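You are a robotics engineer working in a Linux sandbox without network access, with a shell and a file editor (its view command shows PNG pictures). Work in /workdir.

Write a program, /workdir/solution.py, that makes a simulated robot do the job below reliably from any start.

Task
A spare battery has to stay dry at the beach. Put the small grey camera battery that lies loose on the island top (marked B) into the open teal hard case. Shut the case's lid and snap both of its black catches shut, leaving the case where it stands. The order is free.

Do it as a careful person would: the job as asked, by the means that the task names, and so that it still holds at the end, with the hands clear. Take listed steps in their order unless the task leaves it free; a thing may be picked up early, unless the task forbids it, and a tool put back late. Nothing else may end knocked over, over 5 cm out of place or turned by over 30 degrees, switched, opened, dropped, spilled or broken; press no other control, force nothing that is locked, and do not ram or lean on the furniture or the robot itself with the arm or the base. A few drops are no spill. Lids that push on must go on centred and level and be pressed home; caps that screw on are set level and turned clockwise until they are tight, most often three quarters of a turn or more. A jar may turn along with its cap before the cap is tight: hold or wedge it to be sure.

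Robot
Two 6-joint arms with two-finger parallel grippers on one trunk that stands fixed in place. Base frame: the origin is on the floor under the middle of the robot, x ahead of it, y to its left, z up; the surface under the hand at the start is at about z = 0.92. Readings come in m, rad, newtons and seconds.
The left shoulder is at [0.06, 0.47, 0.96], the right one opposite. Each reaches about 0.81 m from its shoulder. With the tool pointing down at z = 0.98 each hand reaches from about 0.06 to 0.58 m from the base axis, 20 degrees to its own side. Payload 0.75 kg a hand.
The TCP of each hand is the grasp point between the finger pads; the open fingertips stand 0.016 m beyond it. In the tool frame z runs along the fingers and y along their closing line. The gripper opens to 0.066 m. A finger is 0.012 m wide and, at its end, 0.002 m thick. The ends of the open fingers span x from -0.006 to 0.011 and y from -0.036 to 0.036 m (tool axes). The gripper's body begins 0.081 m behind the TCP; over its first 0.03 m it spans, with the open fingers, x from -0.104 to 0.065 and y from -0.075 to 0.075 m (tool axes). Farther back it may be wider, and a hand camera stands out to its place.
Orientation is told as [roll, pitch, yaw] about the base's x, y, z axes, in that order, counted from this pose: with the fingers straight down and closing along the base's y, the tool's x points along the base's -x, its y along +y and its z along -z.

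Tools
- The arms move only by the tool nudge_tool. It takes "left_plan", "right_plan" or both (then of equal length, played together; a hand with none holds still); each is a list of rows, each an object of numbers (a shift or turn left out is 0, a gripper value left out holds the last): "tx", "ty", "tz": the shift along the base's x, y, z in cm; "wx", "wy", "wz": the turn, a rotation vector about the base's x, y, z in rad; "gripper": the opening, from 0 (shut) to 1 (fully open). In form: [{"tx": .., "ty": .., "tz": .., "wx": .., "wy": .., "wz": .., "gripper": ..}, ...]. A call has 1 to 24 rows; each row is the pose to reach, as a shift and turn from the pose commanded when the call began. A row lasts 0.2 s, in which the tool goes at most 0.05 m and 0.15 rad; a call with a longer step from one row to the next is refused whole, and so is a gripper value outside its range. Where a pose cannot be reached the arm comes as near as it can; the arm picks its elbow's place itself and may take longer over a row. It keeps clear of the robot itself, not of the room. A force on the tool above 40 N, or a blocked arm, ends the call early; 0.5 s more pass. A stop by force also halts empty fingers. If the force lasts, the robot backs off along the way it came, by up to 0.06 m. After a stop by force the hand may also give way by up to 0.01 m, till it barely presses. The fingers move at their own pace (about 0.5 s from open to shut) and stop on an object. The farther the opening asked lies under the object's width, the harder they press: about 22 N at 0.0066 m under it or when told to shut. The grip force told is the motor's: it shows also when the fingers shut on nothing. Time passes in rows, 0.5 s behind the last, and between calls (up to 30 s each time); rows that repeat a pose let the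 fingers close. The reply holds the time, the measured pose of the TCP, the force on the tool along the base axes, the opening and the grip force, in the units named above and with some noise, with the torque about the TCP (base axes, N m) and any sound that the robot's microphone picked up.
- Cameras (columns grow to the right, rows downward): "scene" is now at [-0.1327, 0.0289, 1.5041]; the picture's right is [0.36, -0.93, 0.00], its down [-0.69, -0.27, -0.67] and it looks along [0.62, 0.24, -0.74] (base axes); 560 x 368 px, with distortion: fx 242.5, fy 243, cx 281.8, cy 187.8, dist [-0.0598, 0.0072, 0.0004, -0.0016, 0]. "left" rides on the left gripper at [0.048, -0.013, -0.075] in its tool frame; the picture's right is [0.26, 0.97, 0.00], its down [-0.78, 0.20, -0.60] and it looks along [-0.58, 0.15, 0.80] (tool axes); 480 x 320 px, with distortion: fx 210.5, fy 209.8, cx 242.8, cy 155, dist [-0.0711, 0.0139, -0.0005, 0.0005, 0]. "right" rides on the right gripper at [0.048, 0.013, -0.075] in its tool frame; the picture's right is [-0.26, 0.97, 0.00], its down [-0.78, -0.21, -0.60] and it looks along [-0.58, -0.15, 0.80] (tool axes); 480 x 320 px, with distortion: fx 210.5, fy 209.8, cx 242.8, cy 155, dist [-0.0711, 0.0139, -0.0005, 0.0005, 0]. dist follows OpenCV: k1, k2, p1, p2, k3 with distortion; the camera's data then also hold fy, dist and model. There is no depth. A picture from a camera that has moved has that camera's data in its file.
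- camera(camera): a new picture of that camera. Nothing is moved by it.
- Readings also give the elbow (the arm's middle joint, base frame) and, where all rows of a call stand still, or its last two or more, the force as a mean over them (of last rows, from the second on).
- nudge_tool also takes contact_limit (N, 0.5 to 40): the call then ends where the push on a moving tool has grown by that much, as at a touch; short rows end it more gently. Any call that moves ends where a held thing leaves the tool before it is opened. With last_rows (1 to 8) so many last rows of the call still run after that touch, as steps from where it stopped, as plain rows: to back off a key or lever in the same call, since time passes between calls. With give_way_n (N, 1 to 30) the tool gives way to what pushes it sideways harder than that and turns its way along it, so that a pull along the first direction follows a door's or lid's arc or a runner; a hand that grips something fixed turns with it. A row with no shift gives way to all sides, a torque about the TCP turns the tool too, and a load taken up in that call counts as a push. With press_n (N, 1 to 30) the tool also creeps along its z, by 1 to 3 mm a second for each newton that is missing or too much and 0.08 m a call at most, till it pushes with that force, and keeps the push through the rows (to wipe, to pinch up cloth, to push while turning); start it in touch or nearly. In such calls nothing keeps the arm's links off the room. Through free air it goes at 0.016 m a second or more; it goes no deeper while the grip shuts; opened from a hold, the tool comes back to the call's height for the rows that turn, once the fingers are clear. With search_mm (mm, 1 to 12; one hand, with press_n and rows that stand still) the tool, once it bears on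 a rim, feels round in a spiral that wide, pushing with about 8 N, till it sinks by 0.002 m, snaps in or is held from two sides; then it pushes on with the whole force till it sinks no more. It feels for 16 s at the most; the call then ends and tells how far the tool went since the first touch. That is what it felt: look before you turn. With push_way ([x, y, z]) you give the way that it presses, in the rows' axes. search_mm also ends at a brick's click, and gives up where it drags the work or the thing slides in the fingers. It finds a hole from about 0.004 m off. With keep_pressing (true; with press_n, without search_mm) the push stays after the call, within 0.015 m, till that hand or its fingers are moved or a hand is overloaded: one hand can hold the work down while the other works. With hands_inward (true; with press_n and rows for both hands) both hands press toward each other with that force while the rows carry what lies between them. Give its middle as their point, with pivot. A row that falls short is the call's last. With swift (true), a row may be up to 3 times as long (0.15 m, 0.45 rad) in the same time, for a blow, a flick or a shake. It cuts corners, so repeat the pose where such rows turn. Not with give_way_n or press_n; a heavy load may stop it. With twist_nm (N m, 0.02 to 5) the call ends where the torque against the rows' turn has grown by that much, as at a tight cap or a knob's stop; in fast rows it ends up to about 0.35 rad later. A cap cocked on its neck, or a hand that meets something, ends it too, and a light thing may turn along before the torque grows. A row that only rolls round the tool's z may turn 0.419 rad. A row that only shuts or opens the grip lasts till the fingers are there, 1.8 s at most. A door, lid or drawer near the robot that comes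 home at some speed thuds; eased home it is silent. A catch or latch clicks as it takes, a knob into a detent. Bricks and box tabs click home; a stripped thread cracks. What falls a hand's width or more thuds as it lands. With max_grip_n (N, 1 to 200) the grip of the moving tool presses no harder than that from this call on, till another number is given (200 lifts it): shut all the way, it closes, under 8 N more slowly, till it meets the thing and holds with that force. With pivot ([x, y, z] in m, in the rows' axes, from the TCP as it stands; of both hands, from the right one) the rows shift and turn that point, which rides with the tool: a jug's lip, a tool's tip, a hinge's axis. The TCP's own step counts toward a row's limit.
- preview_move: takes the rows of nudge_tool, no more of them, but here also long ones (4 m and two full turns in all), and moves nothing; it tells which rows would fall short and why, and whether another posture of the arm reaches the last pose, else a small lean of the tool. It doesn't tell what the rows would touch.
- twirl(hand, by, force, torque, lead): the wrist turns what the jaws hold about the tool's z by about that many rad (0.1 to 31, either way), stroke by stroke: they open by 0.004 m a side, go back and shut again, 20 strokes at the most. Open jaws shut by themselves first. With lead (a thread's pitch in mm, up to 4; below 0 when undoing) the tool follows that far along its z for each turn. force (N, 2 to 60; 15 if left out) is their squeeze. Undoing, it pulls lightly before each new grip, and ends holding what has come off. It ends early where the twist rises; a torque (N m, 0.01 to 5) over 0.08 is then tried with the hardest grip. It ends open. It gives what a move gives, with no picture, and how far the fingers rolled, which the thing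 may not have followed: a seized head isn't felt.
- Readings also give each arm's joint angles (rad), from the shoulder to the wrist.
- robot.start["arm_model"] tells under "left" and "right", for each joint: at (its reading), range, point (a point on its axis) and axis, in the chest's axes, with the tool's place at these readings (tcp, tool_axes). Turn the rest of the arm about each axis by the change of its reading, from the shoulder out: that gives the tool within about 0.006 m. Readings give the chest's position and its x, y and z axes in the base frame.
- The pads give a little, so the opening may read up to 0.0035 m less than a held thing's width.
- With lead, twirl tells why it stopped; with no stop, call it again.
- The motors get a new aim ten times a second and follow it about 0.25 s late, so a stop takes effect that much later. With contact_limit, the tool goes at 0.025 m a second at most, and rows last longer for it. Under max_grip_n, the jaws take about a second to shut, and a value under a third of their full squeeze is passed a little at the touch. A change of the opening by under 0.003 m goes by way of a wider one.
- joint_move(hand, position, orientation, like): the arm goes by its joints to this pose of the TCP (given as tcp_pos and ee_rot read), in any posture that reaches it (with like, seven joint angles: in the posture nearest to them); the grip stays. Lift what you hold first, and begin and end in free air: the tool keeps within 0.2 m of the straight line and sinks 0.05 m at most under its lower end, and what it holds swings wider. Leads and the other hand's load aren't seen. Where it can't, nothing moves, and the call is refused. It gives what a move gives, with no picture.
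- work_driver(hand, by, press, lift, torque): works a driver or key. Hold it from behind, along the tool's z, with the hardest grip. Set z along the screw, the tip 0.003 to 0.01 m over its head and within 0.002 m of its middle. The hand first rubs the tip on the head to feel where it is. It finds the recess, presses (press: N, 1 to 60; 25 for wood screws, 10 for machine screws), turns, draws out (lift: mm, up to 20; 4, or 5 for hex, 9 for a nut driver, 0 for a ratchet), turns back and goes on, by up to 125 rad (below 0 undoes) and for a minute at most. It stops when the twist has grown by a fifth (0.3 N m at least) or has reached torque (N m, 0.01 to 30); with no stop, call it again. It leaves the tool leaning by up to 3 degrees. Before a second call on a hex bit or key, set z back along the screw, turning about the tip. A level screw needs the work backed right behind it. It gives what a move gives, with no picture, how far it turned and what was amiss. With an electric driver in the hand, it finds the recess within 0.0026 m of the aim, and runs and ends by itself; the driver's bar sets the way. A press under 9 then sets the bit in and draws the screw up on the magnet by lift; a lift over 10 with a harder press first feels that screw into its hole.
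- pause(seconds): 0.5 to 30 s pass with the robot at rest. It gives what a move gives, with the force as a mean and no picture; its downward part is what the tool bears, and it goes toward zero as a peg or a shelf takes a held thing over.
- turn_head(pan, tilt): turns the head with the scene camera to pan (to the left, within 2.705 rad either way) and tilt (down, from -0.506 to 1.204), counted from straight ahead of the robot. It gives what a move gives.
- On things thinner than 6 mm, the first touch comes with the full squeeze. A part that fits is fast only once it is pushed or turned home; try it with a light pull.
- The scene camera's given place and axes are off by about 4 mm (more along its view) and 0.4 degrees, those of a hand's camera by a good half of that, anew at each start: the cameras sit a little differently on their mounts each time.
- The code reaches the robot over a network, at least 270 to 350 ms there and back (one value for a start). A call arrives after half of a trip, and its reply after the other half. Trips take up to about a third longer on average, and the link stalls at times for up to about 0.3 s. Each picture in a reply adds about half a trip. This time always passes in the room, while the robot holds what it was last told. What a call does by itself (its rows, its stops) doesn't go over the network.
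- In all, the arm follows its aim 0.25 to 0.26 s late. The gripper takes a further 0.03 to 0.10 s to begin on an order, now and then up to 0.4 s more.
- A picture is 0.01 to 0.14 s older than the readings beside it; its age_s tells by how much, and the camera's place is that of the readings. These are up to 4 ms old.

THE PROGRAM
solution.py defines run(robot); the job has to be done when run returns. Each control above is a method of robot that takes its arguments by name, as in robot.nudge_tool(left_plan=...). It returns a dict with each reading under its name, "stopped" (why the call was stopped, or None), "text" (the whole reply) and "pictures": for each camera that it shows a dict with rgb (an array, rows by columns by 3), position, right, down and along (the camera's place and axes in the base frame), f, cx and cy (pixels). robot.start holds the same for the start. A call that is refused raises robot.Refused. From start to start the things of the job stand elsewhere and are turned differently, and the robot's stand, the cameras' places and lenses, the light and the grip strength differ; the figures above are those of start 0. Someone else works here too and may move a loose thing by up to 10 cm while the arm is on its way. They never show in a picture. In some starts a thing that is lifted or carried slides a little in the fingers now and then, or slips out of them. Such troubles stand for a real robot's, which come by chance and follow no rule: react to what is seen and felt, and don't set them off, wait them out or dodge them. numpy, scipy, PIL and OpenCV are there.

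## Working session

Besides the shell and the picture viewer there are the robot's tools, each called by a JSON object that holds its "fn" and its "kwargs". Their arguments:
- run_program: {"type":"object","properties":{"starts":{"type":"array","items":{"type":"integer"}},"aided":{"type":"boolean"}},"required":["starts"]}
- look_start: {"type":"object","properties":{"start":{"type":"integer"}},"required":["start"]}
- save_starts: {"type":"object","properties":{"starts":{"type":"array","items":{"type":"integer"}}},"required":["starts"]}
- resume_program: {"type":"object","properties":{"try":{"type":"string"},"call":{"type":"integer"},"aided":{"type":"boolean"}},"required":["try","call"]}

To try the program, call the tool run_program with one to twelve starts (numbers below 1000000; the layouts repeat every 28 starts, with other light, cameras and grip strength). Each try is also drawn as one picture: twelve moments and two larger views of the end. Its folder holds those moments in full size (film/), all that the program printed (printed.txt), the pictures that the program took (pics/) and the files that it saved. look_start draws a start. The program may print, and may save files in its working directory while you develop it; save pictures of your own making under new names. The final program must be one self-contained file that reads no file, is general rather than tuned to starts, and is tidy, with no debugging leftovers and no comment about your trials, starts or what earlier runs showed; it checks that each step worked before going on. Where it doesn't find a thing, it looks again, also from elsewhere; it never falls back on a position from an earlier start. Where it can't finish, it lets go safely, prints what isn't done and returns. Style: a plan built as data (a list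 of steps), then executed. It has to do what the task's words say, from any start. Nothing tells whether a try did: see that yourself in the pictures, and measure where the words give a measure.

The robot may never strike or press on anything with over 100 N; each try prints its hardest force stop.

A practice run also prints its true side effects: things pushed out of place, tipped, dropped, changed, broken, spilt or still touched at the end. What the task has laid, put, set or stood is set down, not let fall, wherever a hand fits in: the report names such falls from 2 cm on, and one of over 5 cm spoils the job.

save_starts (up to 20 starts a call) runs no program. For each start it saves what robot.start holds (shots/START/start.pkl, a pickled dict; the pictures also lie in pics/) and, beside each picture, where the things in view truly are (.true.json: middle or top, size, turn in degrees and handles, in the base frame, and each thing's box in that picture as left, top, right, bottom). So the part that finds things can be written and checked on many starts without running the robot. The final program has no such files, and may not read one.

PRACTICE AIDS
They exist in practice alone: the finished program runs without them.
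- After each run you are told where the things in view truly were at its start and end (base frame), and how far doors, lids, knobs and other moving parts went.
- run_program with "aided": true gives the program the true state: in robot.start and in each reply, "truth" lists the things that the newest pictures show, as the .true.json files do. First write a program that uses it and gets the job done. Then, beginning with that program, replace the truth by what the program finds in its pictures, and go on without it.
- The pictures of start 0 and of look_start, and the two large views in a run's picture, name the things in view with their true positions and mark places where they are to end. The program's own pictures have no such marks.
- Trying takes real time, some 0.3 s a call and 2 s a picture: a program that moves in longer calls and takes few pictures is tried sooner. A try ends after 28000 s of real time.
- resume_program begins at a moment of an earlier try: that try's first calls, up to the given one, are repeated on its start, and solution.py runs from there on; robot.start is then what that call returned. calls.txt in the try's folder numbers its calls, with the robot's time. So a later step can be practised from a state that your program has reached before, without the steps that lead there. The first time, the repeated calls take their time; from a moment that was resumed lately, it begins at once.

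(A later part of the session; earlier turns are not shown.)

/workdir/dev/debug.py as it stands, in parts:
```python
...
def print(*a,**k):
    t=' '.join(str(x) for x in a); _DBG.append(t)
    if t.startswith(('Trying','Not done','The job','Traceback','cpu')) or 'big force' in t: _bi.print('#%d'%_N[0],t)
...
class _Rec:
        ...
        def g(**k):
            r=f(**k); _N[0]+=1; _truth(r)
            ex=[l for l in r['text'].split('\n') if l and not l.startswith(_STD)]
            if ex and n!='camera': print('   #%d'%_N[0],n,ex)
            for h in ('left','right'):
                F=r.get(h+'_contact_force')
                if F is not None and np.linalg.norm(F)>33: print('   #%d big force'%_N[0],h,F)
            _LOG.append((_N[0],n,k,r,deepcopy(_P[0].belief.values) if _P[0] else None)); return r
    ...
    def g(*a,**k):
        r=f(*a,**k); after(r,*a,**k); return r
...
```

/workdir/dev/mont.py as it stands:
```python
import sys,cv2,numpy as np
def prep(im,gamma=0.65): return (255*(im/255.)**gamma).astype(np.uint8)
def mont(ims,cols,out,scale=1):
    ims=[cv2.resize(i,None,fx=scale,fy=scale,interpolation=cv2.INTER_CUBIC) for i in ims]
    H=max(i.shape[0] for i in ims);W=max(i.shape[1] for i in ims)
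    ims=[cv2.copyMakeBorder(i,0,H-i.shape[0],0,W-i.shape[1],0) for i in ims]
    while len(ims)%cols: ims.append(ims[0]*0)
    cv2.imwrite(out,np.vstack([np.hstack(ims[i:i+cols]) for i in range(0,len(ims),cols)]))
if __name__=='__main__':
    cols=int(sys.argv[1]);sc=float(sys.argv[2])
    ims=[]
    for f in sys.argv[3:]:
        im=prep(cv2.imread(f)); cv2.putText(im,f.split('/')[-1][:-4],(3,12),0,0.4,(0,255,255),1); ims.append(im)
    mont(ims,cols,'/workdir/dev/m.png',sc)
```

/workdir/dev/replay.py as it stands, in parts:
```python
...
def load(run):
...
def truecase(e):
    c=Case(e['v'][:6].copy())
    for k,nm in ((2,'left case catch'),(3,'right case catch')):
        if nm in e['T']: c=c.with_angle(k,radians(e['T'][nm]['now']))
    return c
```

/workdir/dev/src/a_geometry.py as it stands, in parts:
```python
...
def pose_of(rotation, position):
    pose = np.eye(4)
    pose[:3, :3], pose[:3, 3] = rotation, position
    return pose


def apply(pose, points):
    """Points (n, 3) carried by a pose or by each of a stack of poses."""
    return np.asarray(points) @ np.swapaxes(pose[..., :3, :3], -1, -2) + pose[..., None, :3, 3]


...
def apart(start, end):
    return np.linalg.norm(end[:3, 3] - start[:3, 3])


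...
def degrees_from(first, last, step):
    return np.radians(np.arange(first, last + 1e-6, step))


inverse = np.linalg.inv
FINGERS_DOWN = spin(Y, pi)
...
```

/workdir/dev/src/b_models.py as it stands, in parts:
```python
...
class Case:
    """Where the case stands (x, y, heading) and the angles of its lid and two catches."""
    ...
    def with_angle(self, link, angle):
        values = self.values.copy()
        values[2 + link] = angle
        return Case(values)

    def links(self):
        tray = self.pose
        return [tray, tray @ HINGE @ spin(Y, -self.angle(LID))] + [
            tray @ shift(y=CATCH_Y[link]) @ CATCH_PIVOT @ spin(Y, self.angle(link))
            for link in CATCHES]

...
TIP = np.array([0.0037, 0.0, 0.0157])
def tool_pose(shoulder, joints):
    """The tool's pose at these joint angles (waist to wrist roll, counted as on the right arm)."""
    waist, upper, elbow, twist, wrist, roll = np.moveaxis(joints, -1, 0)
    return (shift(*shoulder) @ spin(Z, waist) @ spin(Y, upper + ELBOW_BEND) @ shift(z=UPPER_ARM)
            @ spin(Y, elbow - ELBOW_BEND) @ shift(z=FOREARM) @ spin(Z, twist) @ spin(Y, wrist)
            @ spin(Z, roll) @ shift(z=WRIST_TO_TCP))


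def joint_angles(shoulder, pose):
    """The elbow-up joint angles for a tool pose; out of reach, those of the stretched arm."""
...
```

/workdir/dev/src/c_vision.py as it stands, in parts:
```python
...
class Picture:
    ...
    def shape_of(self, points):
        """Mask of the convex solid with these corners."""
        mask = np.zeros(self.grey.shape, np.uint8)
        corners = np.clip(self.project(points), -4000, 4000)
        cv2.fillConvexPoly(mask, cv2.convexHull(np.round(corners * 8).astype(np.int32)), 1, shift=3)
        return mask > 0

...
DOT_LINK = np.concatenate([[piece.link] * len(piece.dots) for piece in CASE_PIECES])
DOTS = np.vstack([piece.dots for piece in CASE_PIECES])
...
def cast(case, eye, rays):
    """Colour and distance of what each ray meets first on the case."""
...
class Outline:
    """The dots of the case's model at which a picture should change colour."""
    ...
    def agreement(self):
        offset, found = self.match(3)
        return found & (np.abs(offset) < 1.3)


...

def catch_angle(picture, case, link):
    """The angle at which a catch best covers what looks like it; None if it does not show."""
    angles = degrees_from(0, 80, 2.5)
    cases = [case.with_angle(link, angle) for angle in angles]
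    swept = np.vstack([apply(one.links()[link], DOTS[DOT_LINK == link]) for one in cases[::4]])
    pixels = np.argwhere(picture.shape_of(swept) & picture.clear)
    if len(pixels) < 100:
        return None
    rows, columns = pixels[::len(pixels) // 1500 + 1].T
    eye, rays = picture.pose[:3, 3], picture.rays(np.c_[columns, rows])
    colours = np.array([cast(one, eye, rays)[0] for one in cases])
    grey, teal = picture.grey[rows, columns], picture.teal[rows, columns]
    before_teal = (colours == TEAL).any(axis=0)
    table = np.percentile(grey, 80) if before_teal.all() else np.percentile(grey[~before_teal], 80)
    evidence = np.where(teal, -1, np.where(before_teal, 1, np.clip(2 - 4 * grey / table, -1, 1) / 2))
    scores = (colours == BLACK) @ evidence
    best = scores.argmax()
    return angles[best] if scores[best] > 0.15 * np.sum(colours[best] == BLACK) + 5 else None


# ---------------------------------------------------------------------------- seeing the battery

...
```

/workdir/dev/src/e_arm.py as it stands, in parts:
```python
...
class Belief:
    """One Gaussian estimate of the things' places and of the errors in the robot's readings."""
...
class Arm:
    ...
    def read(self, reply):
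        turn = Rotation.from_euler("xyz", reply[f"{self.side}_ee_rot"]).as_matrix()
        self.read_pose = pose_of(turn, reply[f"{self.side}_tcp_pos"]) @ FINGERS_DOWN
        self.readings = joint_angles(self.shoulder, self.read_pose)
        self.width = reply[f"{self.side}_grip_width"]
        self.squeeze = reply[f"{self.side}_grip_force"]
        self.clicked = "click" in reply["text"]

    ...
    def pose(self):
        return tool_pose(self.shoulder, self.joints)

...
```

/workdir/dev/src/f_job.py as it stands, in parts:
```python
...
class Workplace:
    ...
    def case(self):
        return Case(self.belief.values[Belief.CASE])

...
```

View /workdir/dev/m.png

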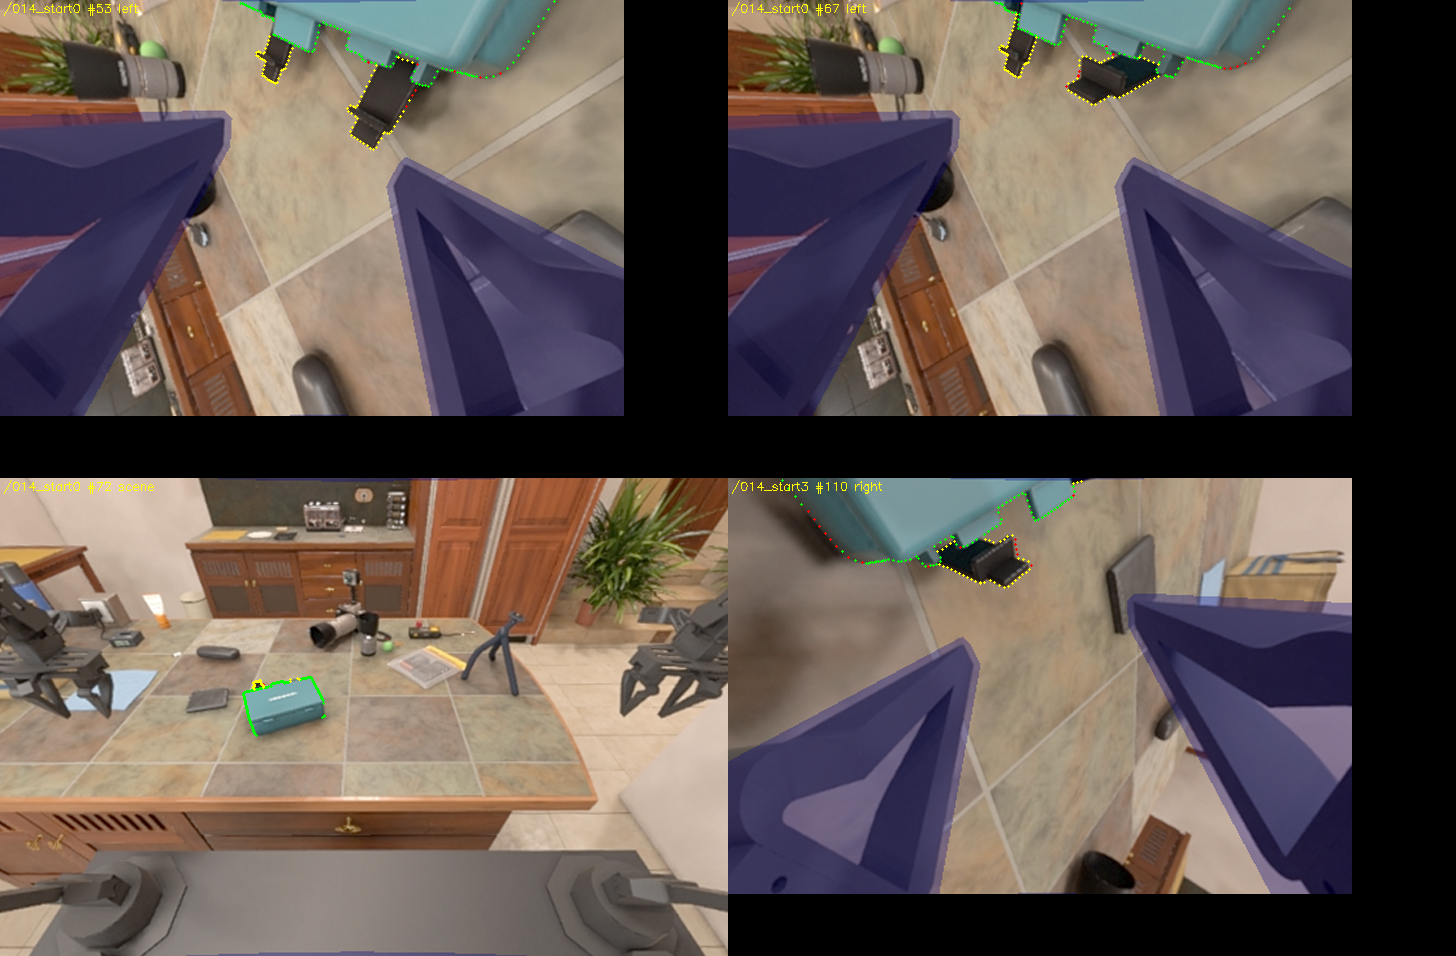

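```bash
cd /workdir; cat > /tmp/c1.py <<'E'
exec(open('/workdir/dev/replay.py').read())
D=[]
for run in sorted(glob.glob('/workdir/runs/01[2-9]_start*')+glob.glob('/workdir/runs/0[2-9]?_start*')):
    for e in load(run):
        if e['name']=='scene' or e['v'][3]>.2: continue
        c=truecase(e)
        for link,nm in ((2,'left case catch'),(3,'right case catch')):
            if nm not in e['T']: continue
            P=e['P']; angles = degrees_from(0, 80, 2.5)
            cases=[c.with_angle(link,a) for a in angles]
            swept=np.vstack([apply(one.links()[link], DOTS[DOT_LINK == link]) for one in cases[::4]])
            px=np.argwhere(P.shape_of(swept)&P.clear)
            if len(px)<100: continue
            rows,cols=px[::len(px)//1500+1].T
            eye,rays=P.pose[:3,3],P.rays(np.c_[cols,rows])
            colours=np.array([cast(o,eye,rays)[0] for o in cases])
            ed=[]
            for o in cases:
                ol=Outline(P,o,[link]); 
                ed.append((ol.agreement().sum() if len(ol.pixels) else 0,len(ol.pixels)))
            D.append(dict(run=run[-11:],n=e['n'],link=link,true=e['T'][nm]['now'],rgb=P.rgb[rows,cols],colours=colours,ed=np.array(ed),dist=apart(P.pose,c.links()[link]),npx=len(px)))
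pickle.dump(D,open('/tmp/catch.pkl','wb')); print(len(D))
for d in D[::4]:
    k=int(round(d['true']/2.5)); col=d['colours'][k]; rgb=d['rgb']; cy=np.minimum(rgb[:,1],rgb[:,2])-rgb[:,0]; g=rgb.mean(1)
    q=lambda x:np.percentile(x,[10,50,90]).round() if len(x) else ''
    print(d['run'],d['n'],d['link'],d['true'],'black g',q(g[col==2]),'cy',q(cy[col==2]),'teal g',q(g[col==1]),'cy',q(cy[col==1]),'table g',q(g[col==0]),'cy',q(cy[col==0]))
E
python3 /tmp/c1.py
```

```text
171
/012_start1 51 2 80.0 black g [13. 33. 70.] cy [-25.  -9.  -1.] teal g [ 16.  67. 117.] cy [ 3. 26. 47.] table g [ 51. 169. 179.] cy [-77. -65. -28.]
/012_start1 65 2 80.0 black g [16. 38. 68.] cy [-23.  -9.  -1.] teal g [ 18.  78. 131.] cy [ 2. 25. 51.] table g [ 32. 183. 195.] cy [-75. -69. -18.]
/012_start1 76 2 80.0 black g [ 9. 35. 64.] cy [-22. -11.   2.] teal g [ 12.  67. 138.] cy [ 5. 26. 40.] table g [ 46. 152. 171.] cy [-63. -53. -12.]
/012_start1 95 2 80.0 black g [14. 36. 67.] cy [-21.  -9.   0.] teal g [ 16.  67. 120.] cy [ 4. 24. 44.] table g [ 30. 157. 173.] cy [-65. -53. -10.]
/012_start1 109 2 80.0 black g [12. 35. 60.] cy [-22.  -9.  -1.] teal g [ 17.  67. 115.] cy [ 3. 24. 44.] table g [ 28. 161. 172.] cy [-65. -60. -12.]
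/012_start1 120 2 80.0 black g [ 9. 39. 67.] cy [-19. -10.   1.] teal g [ 11.  73. 148.] cy [ 4. 27. 43.] table g [ 49. 159. 177.] cy [-65. -55. -11.]
/013_start1 51 2 80.0 black g [13. 31. 69.] cy [-25.  -8.  -1.] teal g [ 14.  65. 110.] cy [ 3. 25. 43.] table g [ 32. 164. 174.] cy [-74. -63. -23.]
/013_start1 65 2 80.0 black g [14. 33. 72.] cy [-24.  -8.  -0.] teal g [ 17.  71. 115.] cy [ 4. 25. 46.] table g [ 29. 167. 178.] cy [-69. -64. -19.]
/013_start1 70 2 80.0 black g [12. 31. 62.] cy [-18.  -7.   0.] teal g [ 11.  71. 121.] cy [ 5. 23. 48.] table g [ 24. 126. 175.] cy [-64. -37.  -9.]
/013_start1 91 2 80.0 black g [ 3. 20. 48.] cy [-13.  -6.   0.] teal g [12. 32. 84.] cy [ 7. 14. 31.] table g [13. 37. 80.] cy [-83. -18.  -7.]
/013_start1 106 2 19.1 black g [17. 25. 36.] cy [-26.  -9.  -3.] teal g [10. 31. 83.] cy [ 0. 13. 27.] table g [29. 60. 81.] cy [-87. -38. -15.]
/013_start1 111 2 19.1 black g [11. 18. 35.] cy [-12.  -5.  -3.] teal g [20. 42. 76.] cy [ 5. 25. 31.] table g [40. 54. 80.] cy [-83. -55. -19.]
/014_start0 53 2 80.0 black g [17. 26. 60.] cy [-29. -11.  -6.] teal g [ 36. 115. 122.] cy [14. 52. 57.] table g [117. 128. 136.] cy [-56. -50. -46.]
/014_start0 67 2 80.0 black g [14. 22. 43.] cy [-23. -10.  -3.] teal g [ 23. 106. 111.] cy [ 9. 49. 53.] table g [103. 115. 122.] cy [-51. -45. -40.]
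/014_start0 78 2 80.0 black g [13. 27. 56.] cy [-27. -11.  -7.] teal g [115. 120. 122.] cy [38. 55. 56.] table g [117. 126. 136.] cy [-68. -51. -47.]
/014_start0 96 2 80.0 black g [16. 26. 52.] cy [-28. -10.  -7.] teal g [ 37. 111. 121.] cy [12. 49. 56.] table g [114. 126. 134.] cy [-55. -50. -44.]
/014_start0 109 2 80.0 black g [17. 26. 50.] cy [-24. -10.  -6.] teal g [ 84. 118. 122.] cy [17. 55. 57.] table g [115. 126. 134.] cy [-55. -50. -45.]
/014_start0 120 2 80.0 black g [12. 26. 51.] cy [-26. -11.  -6.] teal g [109. 116. 119.] cy [37. 53. 54.] table g [114. 123. 132.] cy [-67. -50. -46.]
/014_start2 84 2 80.0 black g [ 6. 19. 37.] cy [-8. -3.  1.] teal g [23. 45. 76.] cy [16. 25. 39.] table g [27. 48. 70.] cy [-38. -16.  -8.]
/014_start2 98 2 20.1 black g [10. 20. 40.] cy [-9. -3.  3.] teal g [14. 40. 80.] cy [ 7. 23. 38.] table g [33. 53. 71.] cy [-35. -17. -10.]
/014_start2 103 2 20.1 black g [ 8. 19. 34.] cy [-5. -2.  2.] teal g [17. 41. 76.] cy [ 9. 25. 33.] table g [47. 61. 81.] cy [-28. -19. -10.]
/014_start2 125 2 0.0 black g [ 3. 22. 32.] cy [-10.  -7.   4.] teal g [ 7. 16. 43.] cy [ 4.  9. 16.] table g [ 72.  95. 120.] cy [-40. -23. -16.]
/014_start2 139 2 0.0 black g [ 4. 24. 32.] cy [-12.  -7.   5.] teal g [10. 17. 45.] cy [ 7. 11. 16.] table g [ 71.  91. 115.] cy [-33. -21. -16.]
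/014_start2 165 3 0.0 black g [24. 32. 48.] cy [-15.  -8.   3.] teal g [20. 33. 53.] cy [ 2. 13. 19.] table g [ 53.  81. 114.] cy [-37. -28. -18.]
/014_start3 55 3 80.0 black g [ 5. 13. 25.] cy [-11.  -5.   1.] teal g [14. 40. 84.] cy [ 5. 18. 38.] table g [33. 59. 89.] cy [-55. -36. -15.]
/014_start3 70 3 20.7 black g [ 36.  79. 113.] cy [-20. -15.  -7.] teal g [ 31.  67. 102.] cy [ 7. 31. 42.] table g [ 76.  92. 113.] cy [-47. -36. -27.]
/014_start3 90 3 0.0 black g [22. 32. 38.] cy [-18. -12.   2.] teal g [24. 42. 63.] cy [-4. 11. 20.] table g [63. 85. 93.] cy [-38. -33. -24.]
/014_start3 99 3 0.0 black g  cy  teal g [ 94. 100. 102.] cy [24. 41. 42.] table g [ 90.  98. 106.] cy [-47. -44. -39.]
/014_start3 118 3 0.0 black g [ 2. 11. 32.] cy [-13.  -2.  12.] teal g [ 92. 105. 108.] cy [22. 42. 45.] table g [ 91. 104. 113.] cy [-49. -46. -40.]
/014_start3 132 3 0.0 black g [ 0.  6. 22.] cy [-11.  -1.   9.] teal g [ 87. 100. 103.] cy [24. 38. 42.] table g [ 84.  98. 107.] cy [-47. -43. -38.]
/014_start3 143 3 0.0 black g  cy  teal g [ 22. 103. 107.] cy [ 9. 35. 42.] table g [ 93. 102. 110.] cy [-49. -45. -41.]
/014_start3 161 3 0.0 black g [ 1.  3. 21.] cy [-11.  -2.   4.] teal g [ 91. 105. 107.] cy [27. 41. 44.] table g [ 89. 102. 111.] cy [-48. -45. -39.]
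/014_start3 175 3 0.0 black g [ 0.  2. 16.] cy [-12.  -2.   0.] teal g [ 87.  98. 100.] cy [24. 39. 41.] table g [ 83.  95. 103.] cy [-45. -42. -37.]
/014_start4 56 3 80.0 black g [ 6. 27. 50.] cy [-12.  -4.   1.] teal g [ 9. 40. 94.] cy [ 4. 13. 37.] table g [ 82.  96. 111.] cy [-27. -20. -16.]
/014_start4 69 3 80.0 black g [ 7. 28. 36.] cy [-6.  0.  2.] teal g [16. 41. 83.] cy [ 8. 19. 38.] table g [59. 69. 73.] cy [-23. -15.  -7.]
/014_start4 88 3 80.0 black g [ 7. 28. 36.] cy [-5.  0.  1.] teal g [15. 41. 85.] cy [ 8. 18. 37.] table g [57. 69. 73.] cy [-21. -13.  -6.]
/014_start4 106 2 0.0 black g [11. 29. 44.] cy [-13.   0.   8.] teal g [16. 23. 41.] cy [ 7. 11. 15.] table g [69. 88. 99.] cy [-21. -16.  -8.]
/014_start4 126 2 0.0 black g [ 8. 26. 37.] cy [-10.  -2.   6.] teal g [13. 21. 39.] cy [ 7. 11. 14.] table g [59. 78. 92.] cy [-19. -14.  -7.]
/014_start6 85 2 80.0 black g [15. 35. 71.] cy [-23.  -9.   8.] teal g [ 32.  84. 125.] cy [18. 36. 50.] table g [ 80. 134. 145.] cy [-44. -36. -17.]
/014_start6 97 2 80.0 black g [24. 66. 83.] cy [-14.  -5.   0.] teal g [ 36.  93. 114.] cy [ 7. 26. 39.] table g [107. 117. 139.] cy [-56. -33. -21.]
/014_start6 117 2 80.0 black g [19. 63. 80.] cy [-14.  -5.   0.] teal g [ 35.  86. 120.] cy [ 8. 25. 38.] table g [107. 118. 144.] cy [-37. -31. -19.]
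/014_start6 123 2 80.0 black g [12. 17. 34.] cy [-7. -3.  3.] teal g [45. 69. 90.] cy [22. 33. 46.] table g [39. 55. 74.] cy [-24. -18. -10.]
/014_start6 137 2 22.0 black g [14. 29. 44.] cy [-10.  -3.   1.] teal g [ 36.  67. 103.] cy [10. 22. 30.] table g [ 53.  96. 113.] cy [-32. -29. -19.]
```

```bash
cd /workdir; cat > /tmp/c2.py <<'E'
import pickle,numpy as np
D=pickle.load(open('/tmp/catch.pkl','rb')); A=np.arange(0,80.1,2.5)
def feats(d):
    rgb=d['rgb']; cy=np.minimum(rgb[:,1],rgb[:,2])-rgb[:,0]; g=rgb.mean(1); col=d['colours']
    return g,cy,col,(col==1).any(0)
def v0(d):
    g,cy,col,bt=feats(d); teal=cy/(3*g+30)>.03
    table=np.percentile(g,80) if bt.all() else np.percentile(g[~bt],80)
    ev=np.where(bt,np.where(teal,-1,1),np.clip(2-4*g/table,-1,1)/2)
    return (col==2)@ev,(col==2).sum(1)
def v1(d):
    g,cy,col,bt=feats(d)
    table=np.percentile(g,80) if bt.all() else np.percentile(g[~bt],80)
    ev=np.where(bt,np.clip((5-cy)/10,-1,1),np.clip(2-4*g/table,-1,1))
    return (col==2)@ev,(col==2).sum(1)
def v2(d):
    e=d['ed']; return e[:,0]-.5*e[:,1],e[:,1]
def v3(d):
    a,n=v1(d); b,m=v2(d); return a/max(n.max(),1)+b/max(m.max(),1), np.ones(len(a))
for f in (v0,v1,v2,v3):
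    bad=[];good=[]
    for d in D:
        s,n=f(d); k=s.argmax(); err=A[k]-d['true']; r=s[k]/max(n[k],1)
        (bad if abs(err)>6 else good).append((d['run'],d['n'],d['link'],d['true'],A[k],round(r,2),int(n[k]),d['npx']))
    print(f.__name__,len(bad),len(good),'good r pct',np.percentile([g[5] for g in good],[0,5,10,25,50]))
    for b in bad[:12]: print('   ',b)
E
python3 /tmp/c2.py | sed 's/np.float64//g'
```

```text
v0 8 163 good r pct [-0.03   0.022  0.13   0.35   0.42 ]
    ('/013_start1', 91, 2, 80.0, (55.0), (0.18), 343, 3817)
    ('/013_start1', 94, 2, 80.0, (67.5), (0.19), 483, 5701)
    ('/014_start3', 70, 2, 80.0, (20.0), (-0.27), 142, 760)
    ('/014_start3', 73, 2, 80.0, (5.0), (-0.07), 109, 599)
    ('/014_start3', 90, 2, 80.0, (20.0), (-0.21), 121, 831)
    ('/014_start4', 53, 2, 80.0, (42.5), (0.03), 276, 3773)
    ('/014_start4', 56, 2, 80.0, (60.0), (0.04), 328, 7520)
    ('/014_start6', 119, 2, 80.0, (72.5), (0.1), 429, 3407)
v1 8 163 good r pct [-0.22   0.044  0.234  0.63   0.77 ]
    ('/013_start1', 91, 2, 80.0, (45.0), (0.39), 267, 3817)
    ('/013_start1', 94, 2, 80.0, (65.0), (0.24), 461, 5701)
    ('/014_start3', 70, 2, 80.0, (12.5), (-0.45), 121, 760)
    ('/014_start3', 73, 2, 80.0, (2.5), (-0.24), 118, 599)
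    ('/014_start3', 90, 2, 80.0, (17.5), (-0.3), 115, 831)
    ('/014_start4', 53, 2, 80.0, (37.5), (0.37), 246, 3773)
    ('/014_start4', 56, 2, 80.0, (45.0), (0.11), 235, 7520)
    ('/014_start4', 67, 2, 17.6, (32.5), (0.7), 223, 3657)
v2 1 170 good r pct [-0.18 -0.01  0.04  0.2   0.31]
    ('/014_start2', 100, 2, 20.1, (12.5), (0.18), 41, 2851)
v3 3 168 good r pct [-0.1   0.05  0.24  0.49  0.73]
    ('/014_start3', 70, 2, 80.0, (12.5), (-0.4), 1, 760)
    ('/014_start3', 73, 2, 80.0, (12.5), (-0.27), 1, 599)
    ('/014_start3', 90, 2, 80.0, (15.0), (-0.2), 1, 831)
```

```bash
cd /workdir; cat >> /tmp/c2.py <<'E'
print()
cls=lambda a:(np.asarray(a)>7)*1+(np.asarray(a)>46)
for w in (.5,.4,.3):
  rows=[]
  for d in D:
    e=d['ed']; s=e[:,0]-w*e[:,1]; same=cls(A)==cls(d['true'])
    rows.append((round(s[same].max()-s[~same].max(),1),d['run'],d['n'],d['link'],d['true'],A[s.argmax()],tuple(e[s.argmax()]),e[:,1].min(),d['npx']))
  rows.sort(); print(w)
  for r in rows[:14]: print('  ',r)
E
python3 /tmp/c2.py | sed 's/np.float64//g;s/np.int64//g' | tail -46
```

```text
0.5
   ((0.0), '/014_start3', 99, 3, 0.0, (0.0), ((0), (0)), (0), 2855)
   ((0.0), '/014_start3', 121, 3, 0.0, (0.0), ((0), (0)), (0), 2380)
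   ((0.0), '/014_start3', 143, 3, 0.0, (0.0), ((0), (0)), (0), 2537)
   ((0.5), '/014_start3', 73, 2, 80.0, (75.0), ((3), (8)), (3), 599)
   ((0.5), '/014_start3', 164, 3, 0.0, (0.0), ((0), (0)), (0), 2668)
   ((3.0), '/014_start3', 70, 2, 80.0, (75.0), ((7), (16)), (8), 760)
   ((3.5), '/014_start3', 90, 2, 80.0, (80.0), ((10), (18)), (8), 831)
   ((4.0), '/013_start1', 94, 2, 80.0, (80.0), ((17), (53)), (39), 5701)
   ((4.5), '/014_start6', 158, 2, 0.0, (0.0), ((33), (45)), (34), 2596)
   ((6.5), '/014_start2', 98, 2, 20.1, (20.0), ((20), (46)), (30), 3803)
   ((7.0), '/012_start1', 54, 3, 80.0, (75.0), ((19), (53)), (35), 7106)
   ((7.0), '/014_start3', 140, 3, 0.0, (2.5), ((3), (3)), (1), 2033)
   ((8.0), '/012_start1', 120, 2, 80.0, (80.0), ((25), (54)), (34), 3309)
   ((8.0), '/014_start4', 126, 3, 0.0, (0.0), ((39), (48)), (26), 2254)
0.4
   ((0.0), '/014_start3', 99, 3, 0.0, (0.0), ((0), (0)), (0), 2855)
   ((0.0), '/014_start3', 121, 3, 0.0, (0.0), ((0), (0)), (0), 2380)
   ((0.0), '/014_start3', 143, 3, 0.0, (0.0), ((0), (0)), (0), 2537)
   ((0.4), '/014_start3', 164, 3, 0.0, (0.0), ((0), (0)), (0), 2668)
   ((1.0), '/014_start3', 73, 2, 80.0, (75.0), ((3), (8)), (3), 599)
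   ((3.8), '/014_start3', 70, 2, 80.0, (75.0), ((7), (16)), (8), 760)
   ((4.4), '/014_start3', 90, 2, 80.0, (80.0), ((10), (18)), (8), 831)
   ((5.0), '/013_start1', 94, 2, 80.0, (80.0), ((17), (53)), (39), 5701)
   ((5.0), '/014_start6', 158, 2, 0.0, (0.0), ((33), (45)), (34), 2596)
   ((6.0), '/014_start2', 98, 2, 20.1, (20.0), ((20), (46)), (30), 3803)
   ((6.2), '/014_start3', 140, 3, 0.0, (2.5), ((3), (3)), (1), 2033)
   ((7.0), '/012_start1', 54, 3, 80.0, (75.0), ((19), (53)), (35), 7106)
   ((9.4), '/012_start1', 120, 2, 80.0, (80.0), ((25), (54)), (34), 3309)
   ((9.4), '/014_start3', 110, 3, 0.0, (2.5), ((7), (7)), (3), 2025)
0.3
   ((-0.2), '/014_start3', 99, 3, 0.0, (10.0), ((2), (6)), (0), 2855)
   ((0.0), '/014_start3', 121, 3, 0.0, (0.0), ((0), (0)), (0), 2380)
   ((0.0), '/014_start3', 143, 3, 0.0, (0.0), ((0), (0)), (0), 2537)
   ((0.3), '/014_start3', 164, 3, 0.0, (0.0), ((0), (0)), (0), 2668)
   ((1.0), '/014_start3', 73, 2, 80.0, (75.0), ((3), (8)), (3), 599)
   ((3.5), '/014_start3', 70, 2, 80.0, (75.0), ((7), (16)), (8), 760)
   ((5.3), '/014_start3', 90, 2, 80.0, (80.0), ((10), (18)), (8), 831)
   ((5.4), '/014_start3', 140, 3, 0.0, (2.5), ((3), (3)), (1), 2033)
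   ((5.5), '/014_start2', 98, 2, 20.1, (20.0), ((20), (46)), (30), 3803)
   ((5.5), '/014_start6', 158, 2, 0.0, (0.0), ((33), (45)), (34), 2596)
   ((6.0), '/013_start1', 94, 2, 80.0, (80.0), ((17), (53)), (39), 5701)
   ((7.0), '/012_start1', 54, 3, 80.0, (75.0), ((19), (53)), (35), 7106)
   ((8.8), '/014_start3', 110, 3, 0.0, (2.5), ((7), (7)), (3), 2025)
   ((9.4), '/014_start3', 161, 3, 0.0, (0.0), ((7), (7)), (7), 2301)
```

```bash
cd /workdir; python3 - <<'E'
s=open('dev/src/c_vision.py').read()
a=s.index('def catch_angle'); b=s.index('# ---------------------------------------------------------------------------- seeing the battery')
s=s[:a]+'''def catch_angle(picture, case, link):
    """The angle at which a catch's outline agrees best with the picture; None if it is hidden."""
    angles = degrees_from(0, 80, 2.5)
    agreements = [Outline(picture, case.with_angle(link, angle), [link]).agreement()
                  for angle in angles]
    best = np.argmax([np.sum(agreement - 0.4) for agreement in agreements])
    return angles[best] if agreements[best].sum() >= 8 else None


'''+s[b:]
open('dev/src/c_vision.py','w').write(s)
E
cat > /tmp/pn.py <<'E'
exec(open('/workdir/dev/replay.py').read())
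run=sys.argv[1]; LOG,FITS=pickle.load(open('/workdir/runs/'+run+'/log.pkl','rb'))
for n,name,k,r,v in LOG:
    if int(sys.argv[2])<=n<=int(sys.argv[3]) and name=='nudge_tool':
        side='left' if 'left_plan' in k else 'right'; sh=np.array([.06,.47-.94*(side=='right'),.96])
        rd=joint_angles(sh,pose_of(Rotation.from_euler('xyz',r[side+'_ee_rot']).as_matrix(),r[side+'_tcp_pos'])@FINGERS_DOWN)
        c=Case(v[:6]); P=inverse(c.pose)@tool_pose(sh,rd+v[Belief.JOINTS[side]]); w=r[side+'_grip_width']
        tips=apply(P,[TIP+[0,w/2,0],TIP-[0,w/2,0]])*1e3; tips=tips[np.argsort(tips[:,0])]
        print(n,'w %.1f'%(w*1e3),'inner',tips[0],'outer',tips[1],'F',np.array(r[side+'_contact_force'])@c.pose[:3,:3],'grip %.0f'%r[side+'_grip_force'],'click'*('click' in r['text']))
E
python3 /tmp/pn.py 014_start6 100 115; python3 /tmp/pn.py 014_start6 141 156; python3 /tmp/pn.py 013_start1 111 125
```

```text
101 w 66.0 inner [47.9 54.2 84.1] outer [111.3  54.3  65.7] F [19.  -0.2 -5.4] grip 0 
102 w 66.0 inner [48.7 55.5 71. ] outer [112.1  55.3  52.6] F [-3.8 -0.6  6.6] grip 0 
103 w 65.7 inner [45.9 56.2 65.6] outer [108.7  56.2  46.4] F [-11.2  -0.5  18.8] grip 0 
104 w 60.2 inner [47.1 56.2 65.6] outer [104.6  56.2  48. ] F [21.6  0.1  1.1] grip 0 
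105 w 55.2 inner [47.3 56.3 65.9] outer [100.   56.3  49.5] F [22.6  2.3  1.6] grip 0 
106 w 51.5 inner [47.  56.  65.9] outer [96.2 56.  50.8] F [21.1  0.6  0.3] grip 0 
107 w 45.9 inner [47.3 55.8 65.7] outer [91.2 55.8 52.2] F [21.2  0.7  1.8] grip 0 
108 w 40.9 inner [47.4 55.7 65.6] outer [86.4 55.6 53.5] F [23.1  1.3  1.3] grip 0 
109 w 35.4 inner [47.8 55.7 65.8] outer [81.7 55.6 55.5] F [16.2  0.6  3.5] grip 0 click
110 w 32.4 inner [47.6 55.8 65.7] outer [78.6 55.7 56.2] F [22.8  1.1  2.4] grip 6 
111 w 25.7 inner [47.3 55.4 65.7] outer [71.9 55.4 58.2] F [23.9 -0.2  1.5] grip 0 
112 w 22.7 inner [46.4 55.4 66. ] outer [68.1 55.4 59.3] F [24.3  1.4  1.9] grip 7 
113 w 35.4 inner [44.2 55.4 66.2] outer [78.1 55.3 56.2] F [-23.7  -0.7   4.5] grip 1 
114 w 34.6 inner [60.1 55.5 71.9] outer [93.5 55.5 62.7] F [-23.1   0.5   2.8] grip 0 
115 w 65.7 inner [46.2 55.5 75.9] outer [109.6  55.4  58.6] F [-19.1   0.8   0.1] grip 0 
141 w 65.7 inner [ 48.3 -56.4  85.5] outer [109.1 -56.6  60.5] F [8.2 3.1 0.4] grip 0 
142 w 65.7 inner [ 49.3 -56.2  76. ] outer [110.3 -56.1  51.6] F [-1.4 -0.5  5.1] grip 0 
143 w 65.7 inner [ 48.3 -55.1  68.8] outer [109.2 -55.1  44.2] F [-4.1 -2.   7.6] grip 0 
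144 w 65.7 inner [ 44.9 -55.8  65.8] outer [105.2 -55.6  39.9] F [-11.7  -4.   18.9] grip 0 
145 w 60.8 inner [ 45.7 -55.4  65.8] outer [101.6 -55.   41.9] F [19.9  3.8 -0.1] grip 0 
146 w 56.1 inner [ 46.5 -55.6  65.9] outer [ 98.  -55.1  43.6] F [16.7  3.6  2.7] grip 1 
147 w 50.7 inner [ 47.2 -55.8  66. ] outer [ 93.7 -55.5  45.9] F [22.3  4.5  1.5] grip 0 
148 w 45.5 inner [ 47.6 -55.6  65.9] outer [ 89.3 -55.4  47.8] F [20.7  4.6  1.5] grip 0 
149 w 40.9 inner [ 47.1 -55.9  66. ] outer [ 84.7 -55.5  49.9] F [22.8  4.7  2. ] grip 0 
150 w 35.7 inner [ 47.4 -55.8  65.9] outer [ 80.1 -55.6  51.7] F [22.3  4.5  2.1] grip 0 click
151 w 32.7 inner [ 47.  -56.1  66.1] outer [ 77.1 -56.   53.3] F [15.8  1.8  6.4] grip 7 
152 w 27.4 inner [ 47.3 -56.4  66. ] outer [ 72.5 -56.3  55.2] F [23.3  4.9  0.9] grip 6 
153 w 22.1 inner [ 47.4 -56.5  65.9] outer [ 67.7 -56.4  57.1] F [24.7  5.   0.6] grip 6 
154 w 34.6 inner [ 45.1 -55.6  66.6] outer [ 77.1 -55.4  53.4] F [-20.9  -4.8   2.8] grip 2 
155 w 34.2 inner [ 60.2 -54.   69.7] outer [ 92.  -53.8  57.2] F [-24.   -5.1   2.2] grip 0 
156 w 65.9 inner [ 46.7 -54.3  75.4] outer [108.1 -53.9  51.4] F [-23.1  -6.    2.4] grip 0 
112 w 66.0 inner [ 47.7 -55.2  84. ] outer [111.1 -54.8  65.7] F [0.9 6.1 5.6] grip 0 
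113 w 66.0 inner [ 47.2 -56.1  70.4] outer [110.6 -56.3  52. ] F [0.3 3.7 5.4] grip 0 
114 w 66.0 inner [ 46.7 -54.6  65.1] outer [110.1 -53.6  46.7] F [ 2.   4.  17.3] grip 0 
115 w 61.3 inner [ 46.7 -54.6  65.1] outer [105.5 -53.8  47.6] F [ 3.6  6.1 18.1] grip 1 
116 w 56.8 inner [ 46.8 -54.5  65. ] outer [101.2 -53.7  48.7] F [ 4.5  5.9 20.5] grip 1 
117 w 51.0 inner [ 46.8 -54.4  65.1] outer [ 95.7 -54.   50.7] F [ 4.7  7.3 20. ] grip 2 
118 w 46.7 inner [ 46.6 -54.4  65.4] outer [ 91.3 -54.1  52. ] F [ 2.8 -2.  12.6] grip 1 
119 w 42.1 inner [ 46.4 -54.5  64.9] outer [ 86.7 -54.3  52.9] F [ 3.  -5.1 12.8] grip 2 
120 w 36.0 inner [ 46.9 -54.5  65.1] outer [ 81.3 -54.5  54.7] F [ 1.7 -3.9 11.6] grip 0 click
121 w 34.0 inner [ 46.4 -54.6  65. ] outer [ 79.  -54.6  55.4] F [ 4.3 -2.5 13. ] grip 7 
122 w 32.2 inner [ 47.9 -54.4  65. ] outer [ 78.8 -54.6  56. ] F [  5.5 -10.8   6.5] grip 16 
123 w 44.3 inner [ 45.8 -55.4  71.4] outer [ 88.4 -55.4  59.2] F [-0.7 -5.9 -7.7] grip 0 
124 w 44.3 inner [ 57.3 -54.2  84.2] outer [ 99.8 -54.1  71.9] F [-1.  -4.5 -8.1] grip 0 
125 w 66.0 inner [ 47.6 -54.1  88.8] outer [111.1 -53.9  70.8] F [-0.2 -2.9 -5.9] grip 0 
```

```bash
cd /workdir; ls runs/014_start5/pics | head -20 | tr '\n' ' '; python3 dev/mont.py 2 1.3 runs/014_start5/pics/010_scene.png runs/014_start5/pics/01[3-6]_right.png
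```

```text
000_left.json 000_left.png 000_right.json 000_right.png 000_scene.json 000_scene.png 006_left.json 006_left.png 007_right.json 007_right.png 009_scene.json 009_scene.png 013_right.json 013_right.png 019_scene.json 019_scene.png 023_right.json 023_right.png 029_scene.json 029_scene.png [ WARN:0@0.008] global loadsave.cpp:275 findDecoder imread_('runs/014_start5/pics/010_scene.png'): can't open/read file: check file path/integrity
Traceback (most recent call last):
  File "/workdir/dev/mont.py", line 13, in <module>
    im=prep(cv2.imread(f)); cv2.putText(im,f.split('/')[-1][:-4],(3,12),0,0.4,(0,255,255),1); ims.append(im)
  File "/workdir/dev/mont.py", line 2, in prep
    def prep(im,gamma=0.65): return (255*(im/255.)**gamma).astype(np.uint8)
                                          ~~^~~~~
TypeError: unsupported operand type(s) for /: 'NoneType' and 'float'
```

View /workdir/dev/m.png

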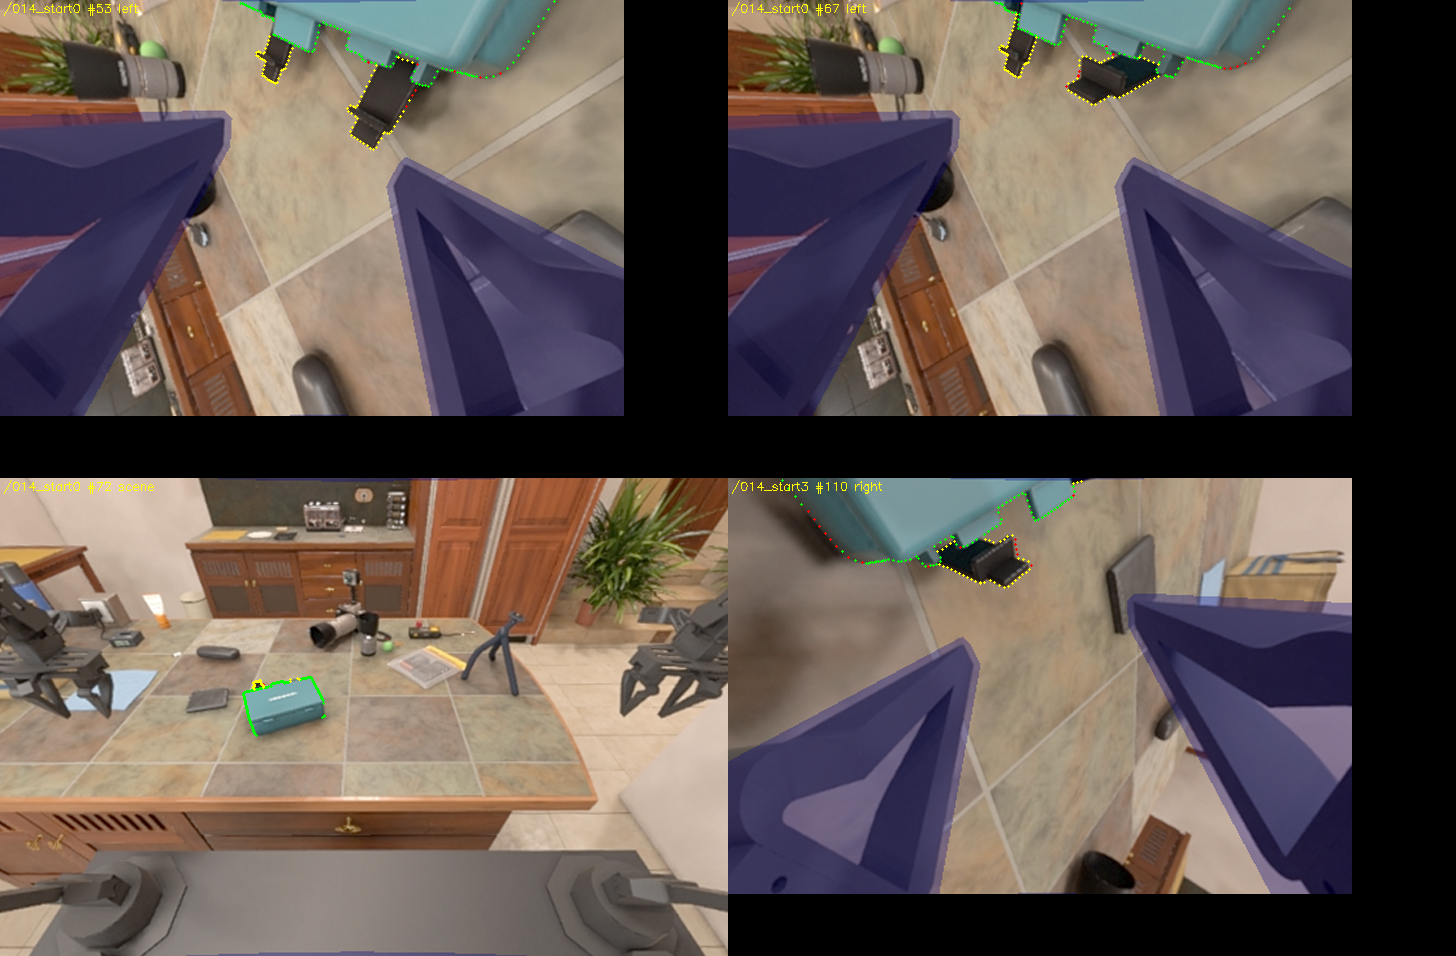

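```bash
cd /workdir; python3 dev/mont.py 2 1.2 runs/014_start5/pics/009_scene.png runs/014_start5/pics/013_right.png
```

```text
(no output)
```

View /workdir/dev/m.png

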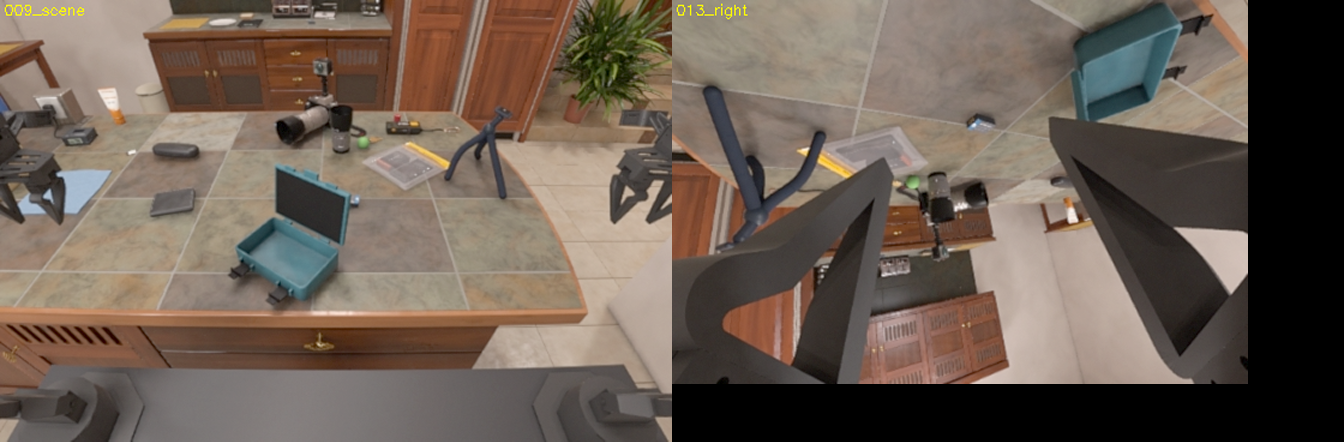

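```bash
cd /workdir; grep -h "label" runs/01[34]_*/dbg.txt runs/013*/printed.txt | tr -d '\n' | sed 's/   label//g'; echo; ls runs/014_start6/pics/*.png | sed -n 6,12p | xargs python3 dev/mont.py 3 1.0; cat dev/layouts.py | head -30
```

```text
 0.79 0.91 0.87 0.85 0.89 0.84 0.68 0.41 0.84 0.90 0.88 0.80 0.89 0.86 0.79 0.86 0.85 0.63 0.46 0.76 0.63 0.45 0.76 0.63 0.45 0.76 0.63 0.46 0.76 0.63 0.45 0.76 0.63 0.44 0.75 0.64 0.45 0.76 0.63 0.45 0.76 0.85 0.72 0.76 0.88 0.91 0.87 0.86 0.91 0.86
import json,numpy as np
LAY={}
for s in range(28):
    if s==14: continue
    T={}
    for c in ['scene','left','right']:
        for t in json.load(open(f'/workdir/shots/{s}/pics/000_{c}.true.json'))['things']: T.setdefault(t['name'],t)
    c=T['hard case']; a=np.radians(c['yaw']-90); b=T['camera battery']
    LAY[s]=dict(case=np.array([c['centre'][0]-.005*np.cos(a),c['centre'][1]-.005*np.sin(a),a]),bat=np.array([*b['centre'][:2],np.radians(b['yaw'])]),T=T)
```

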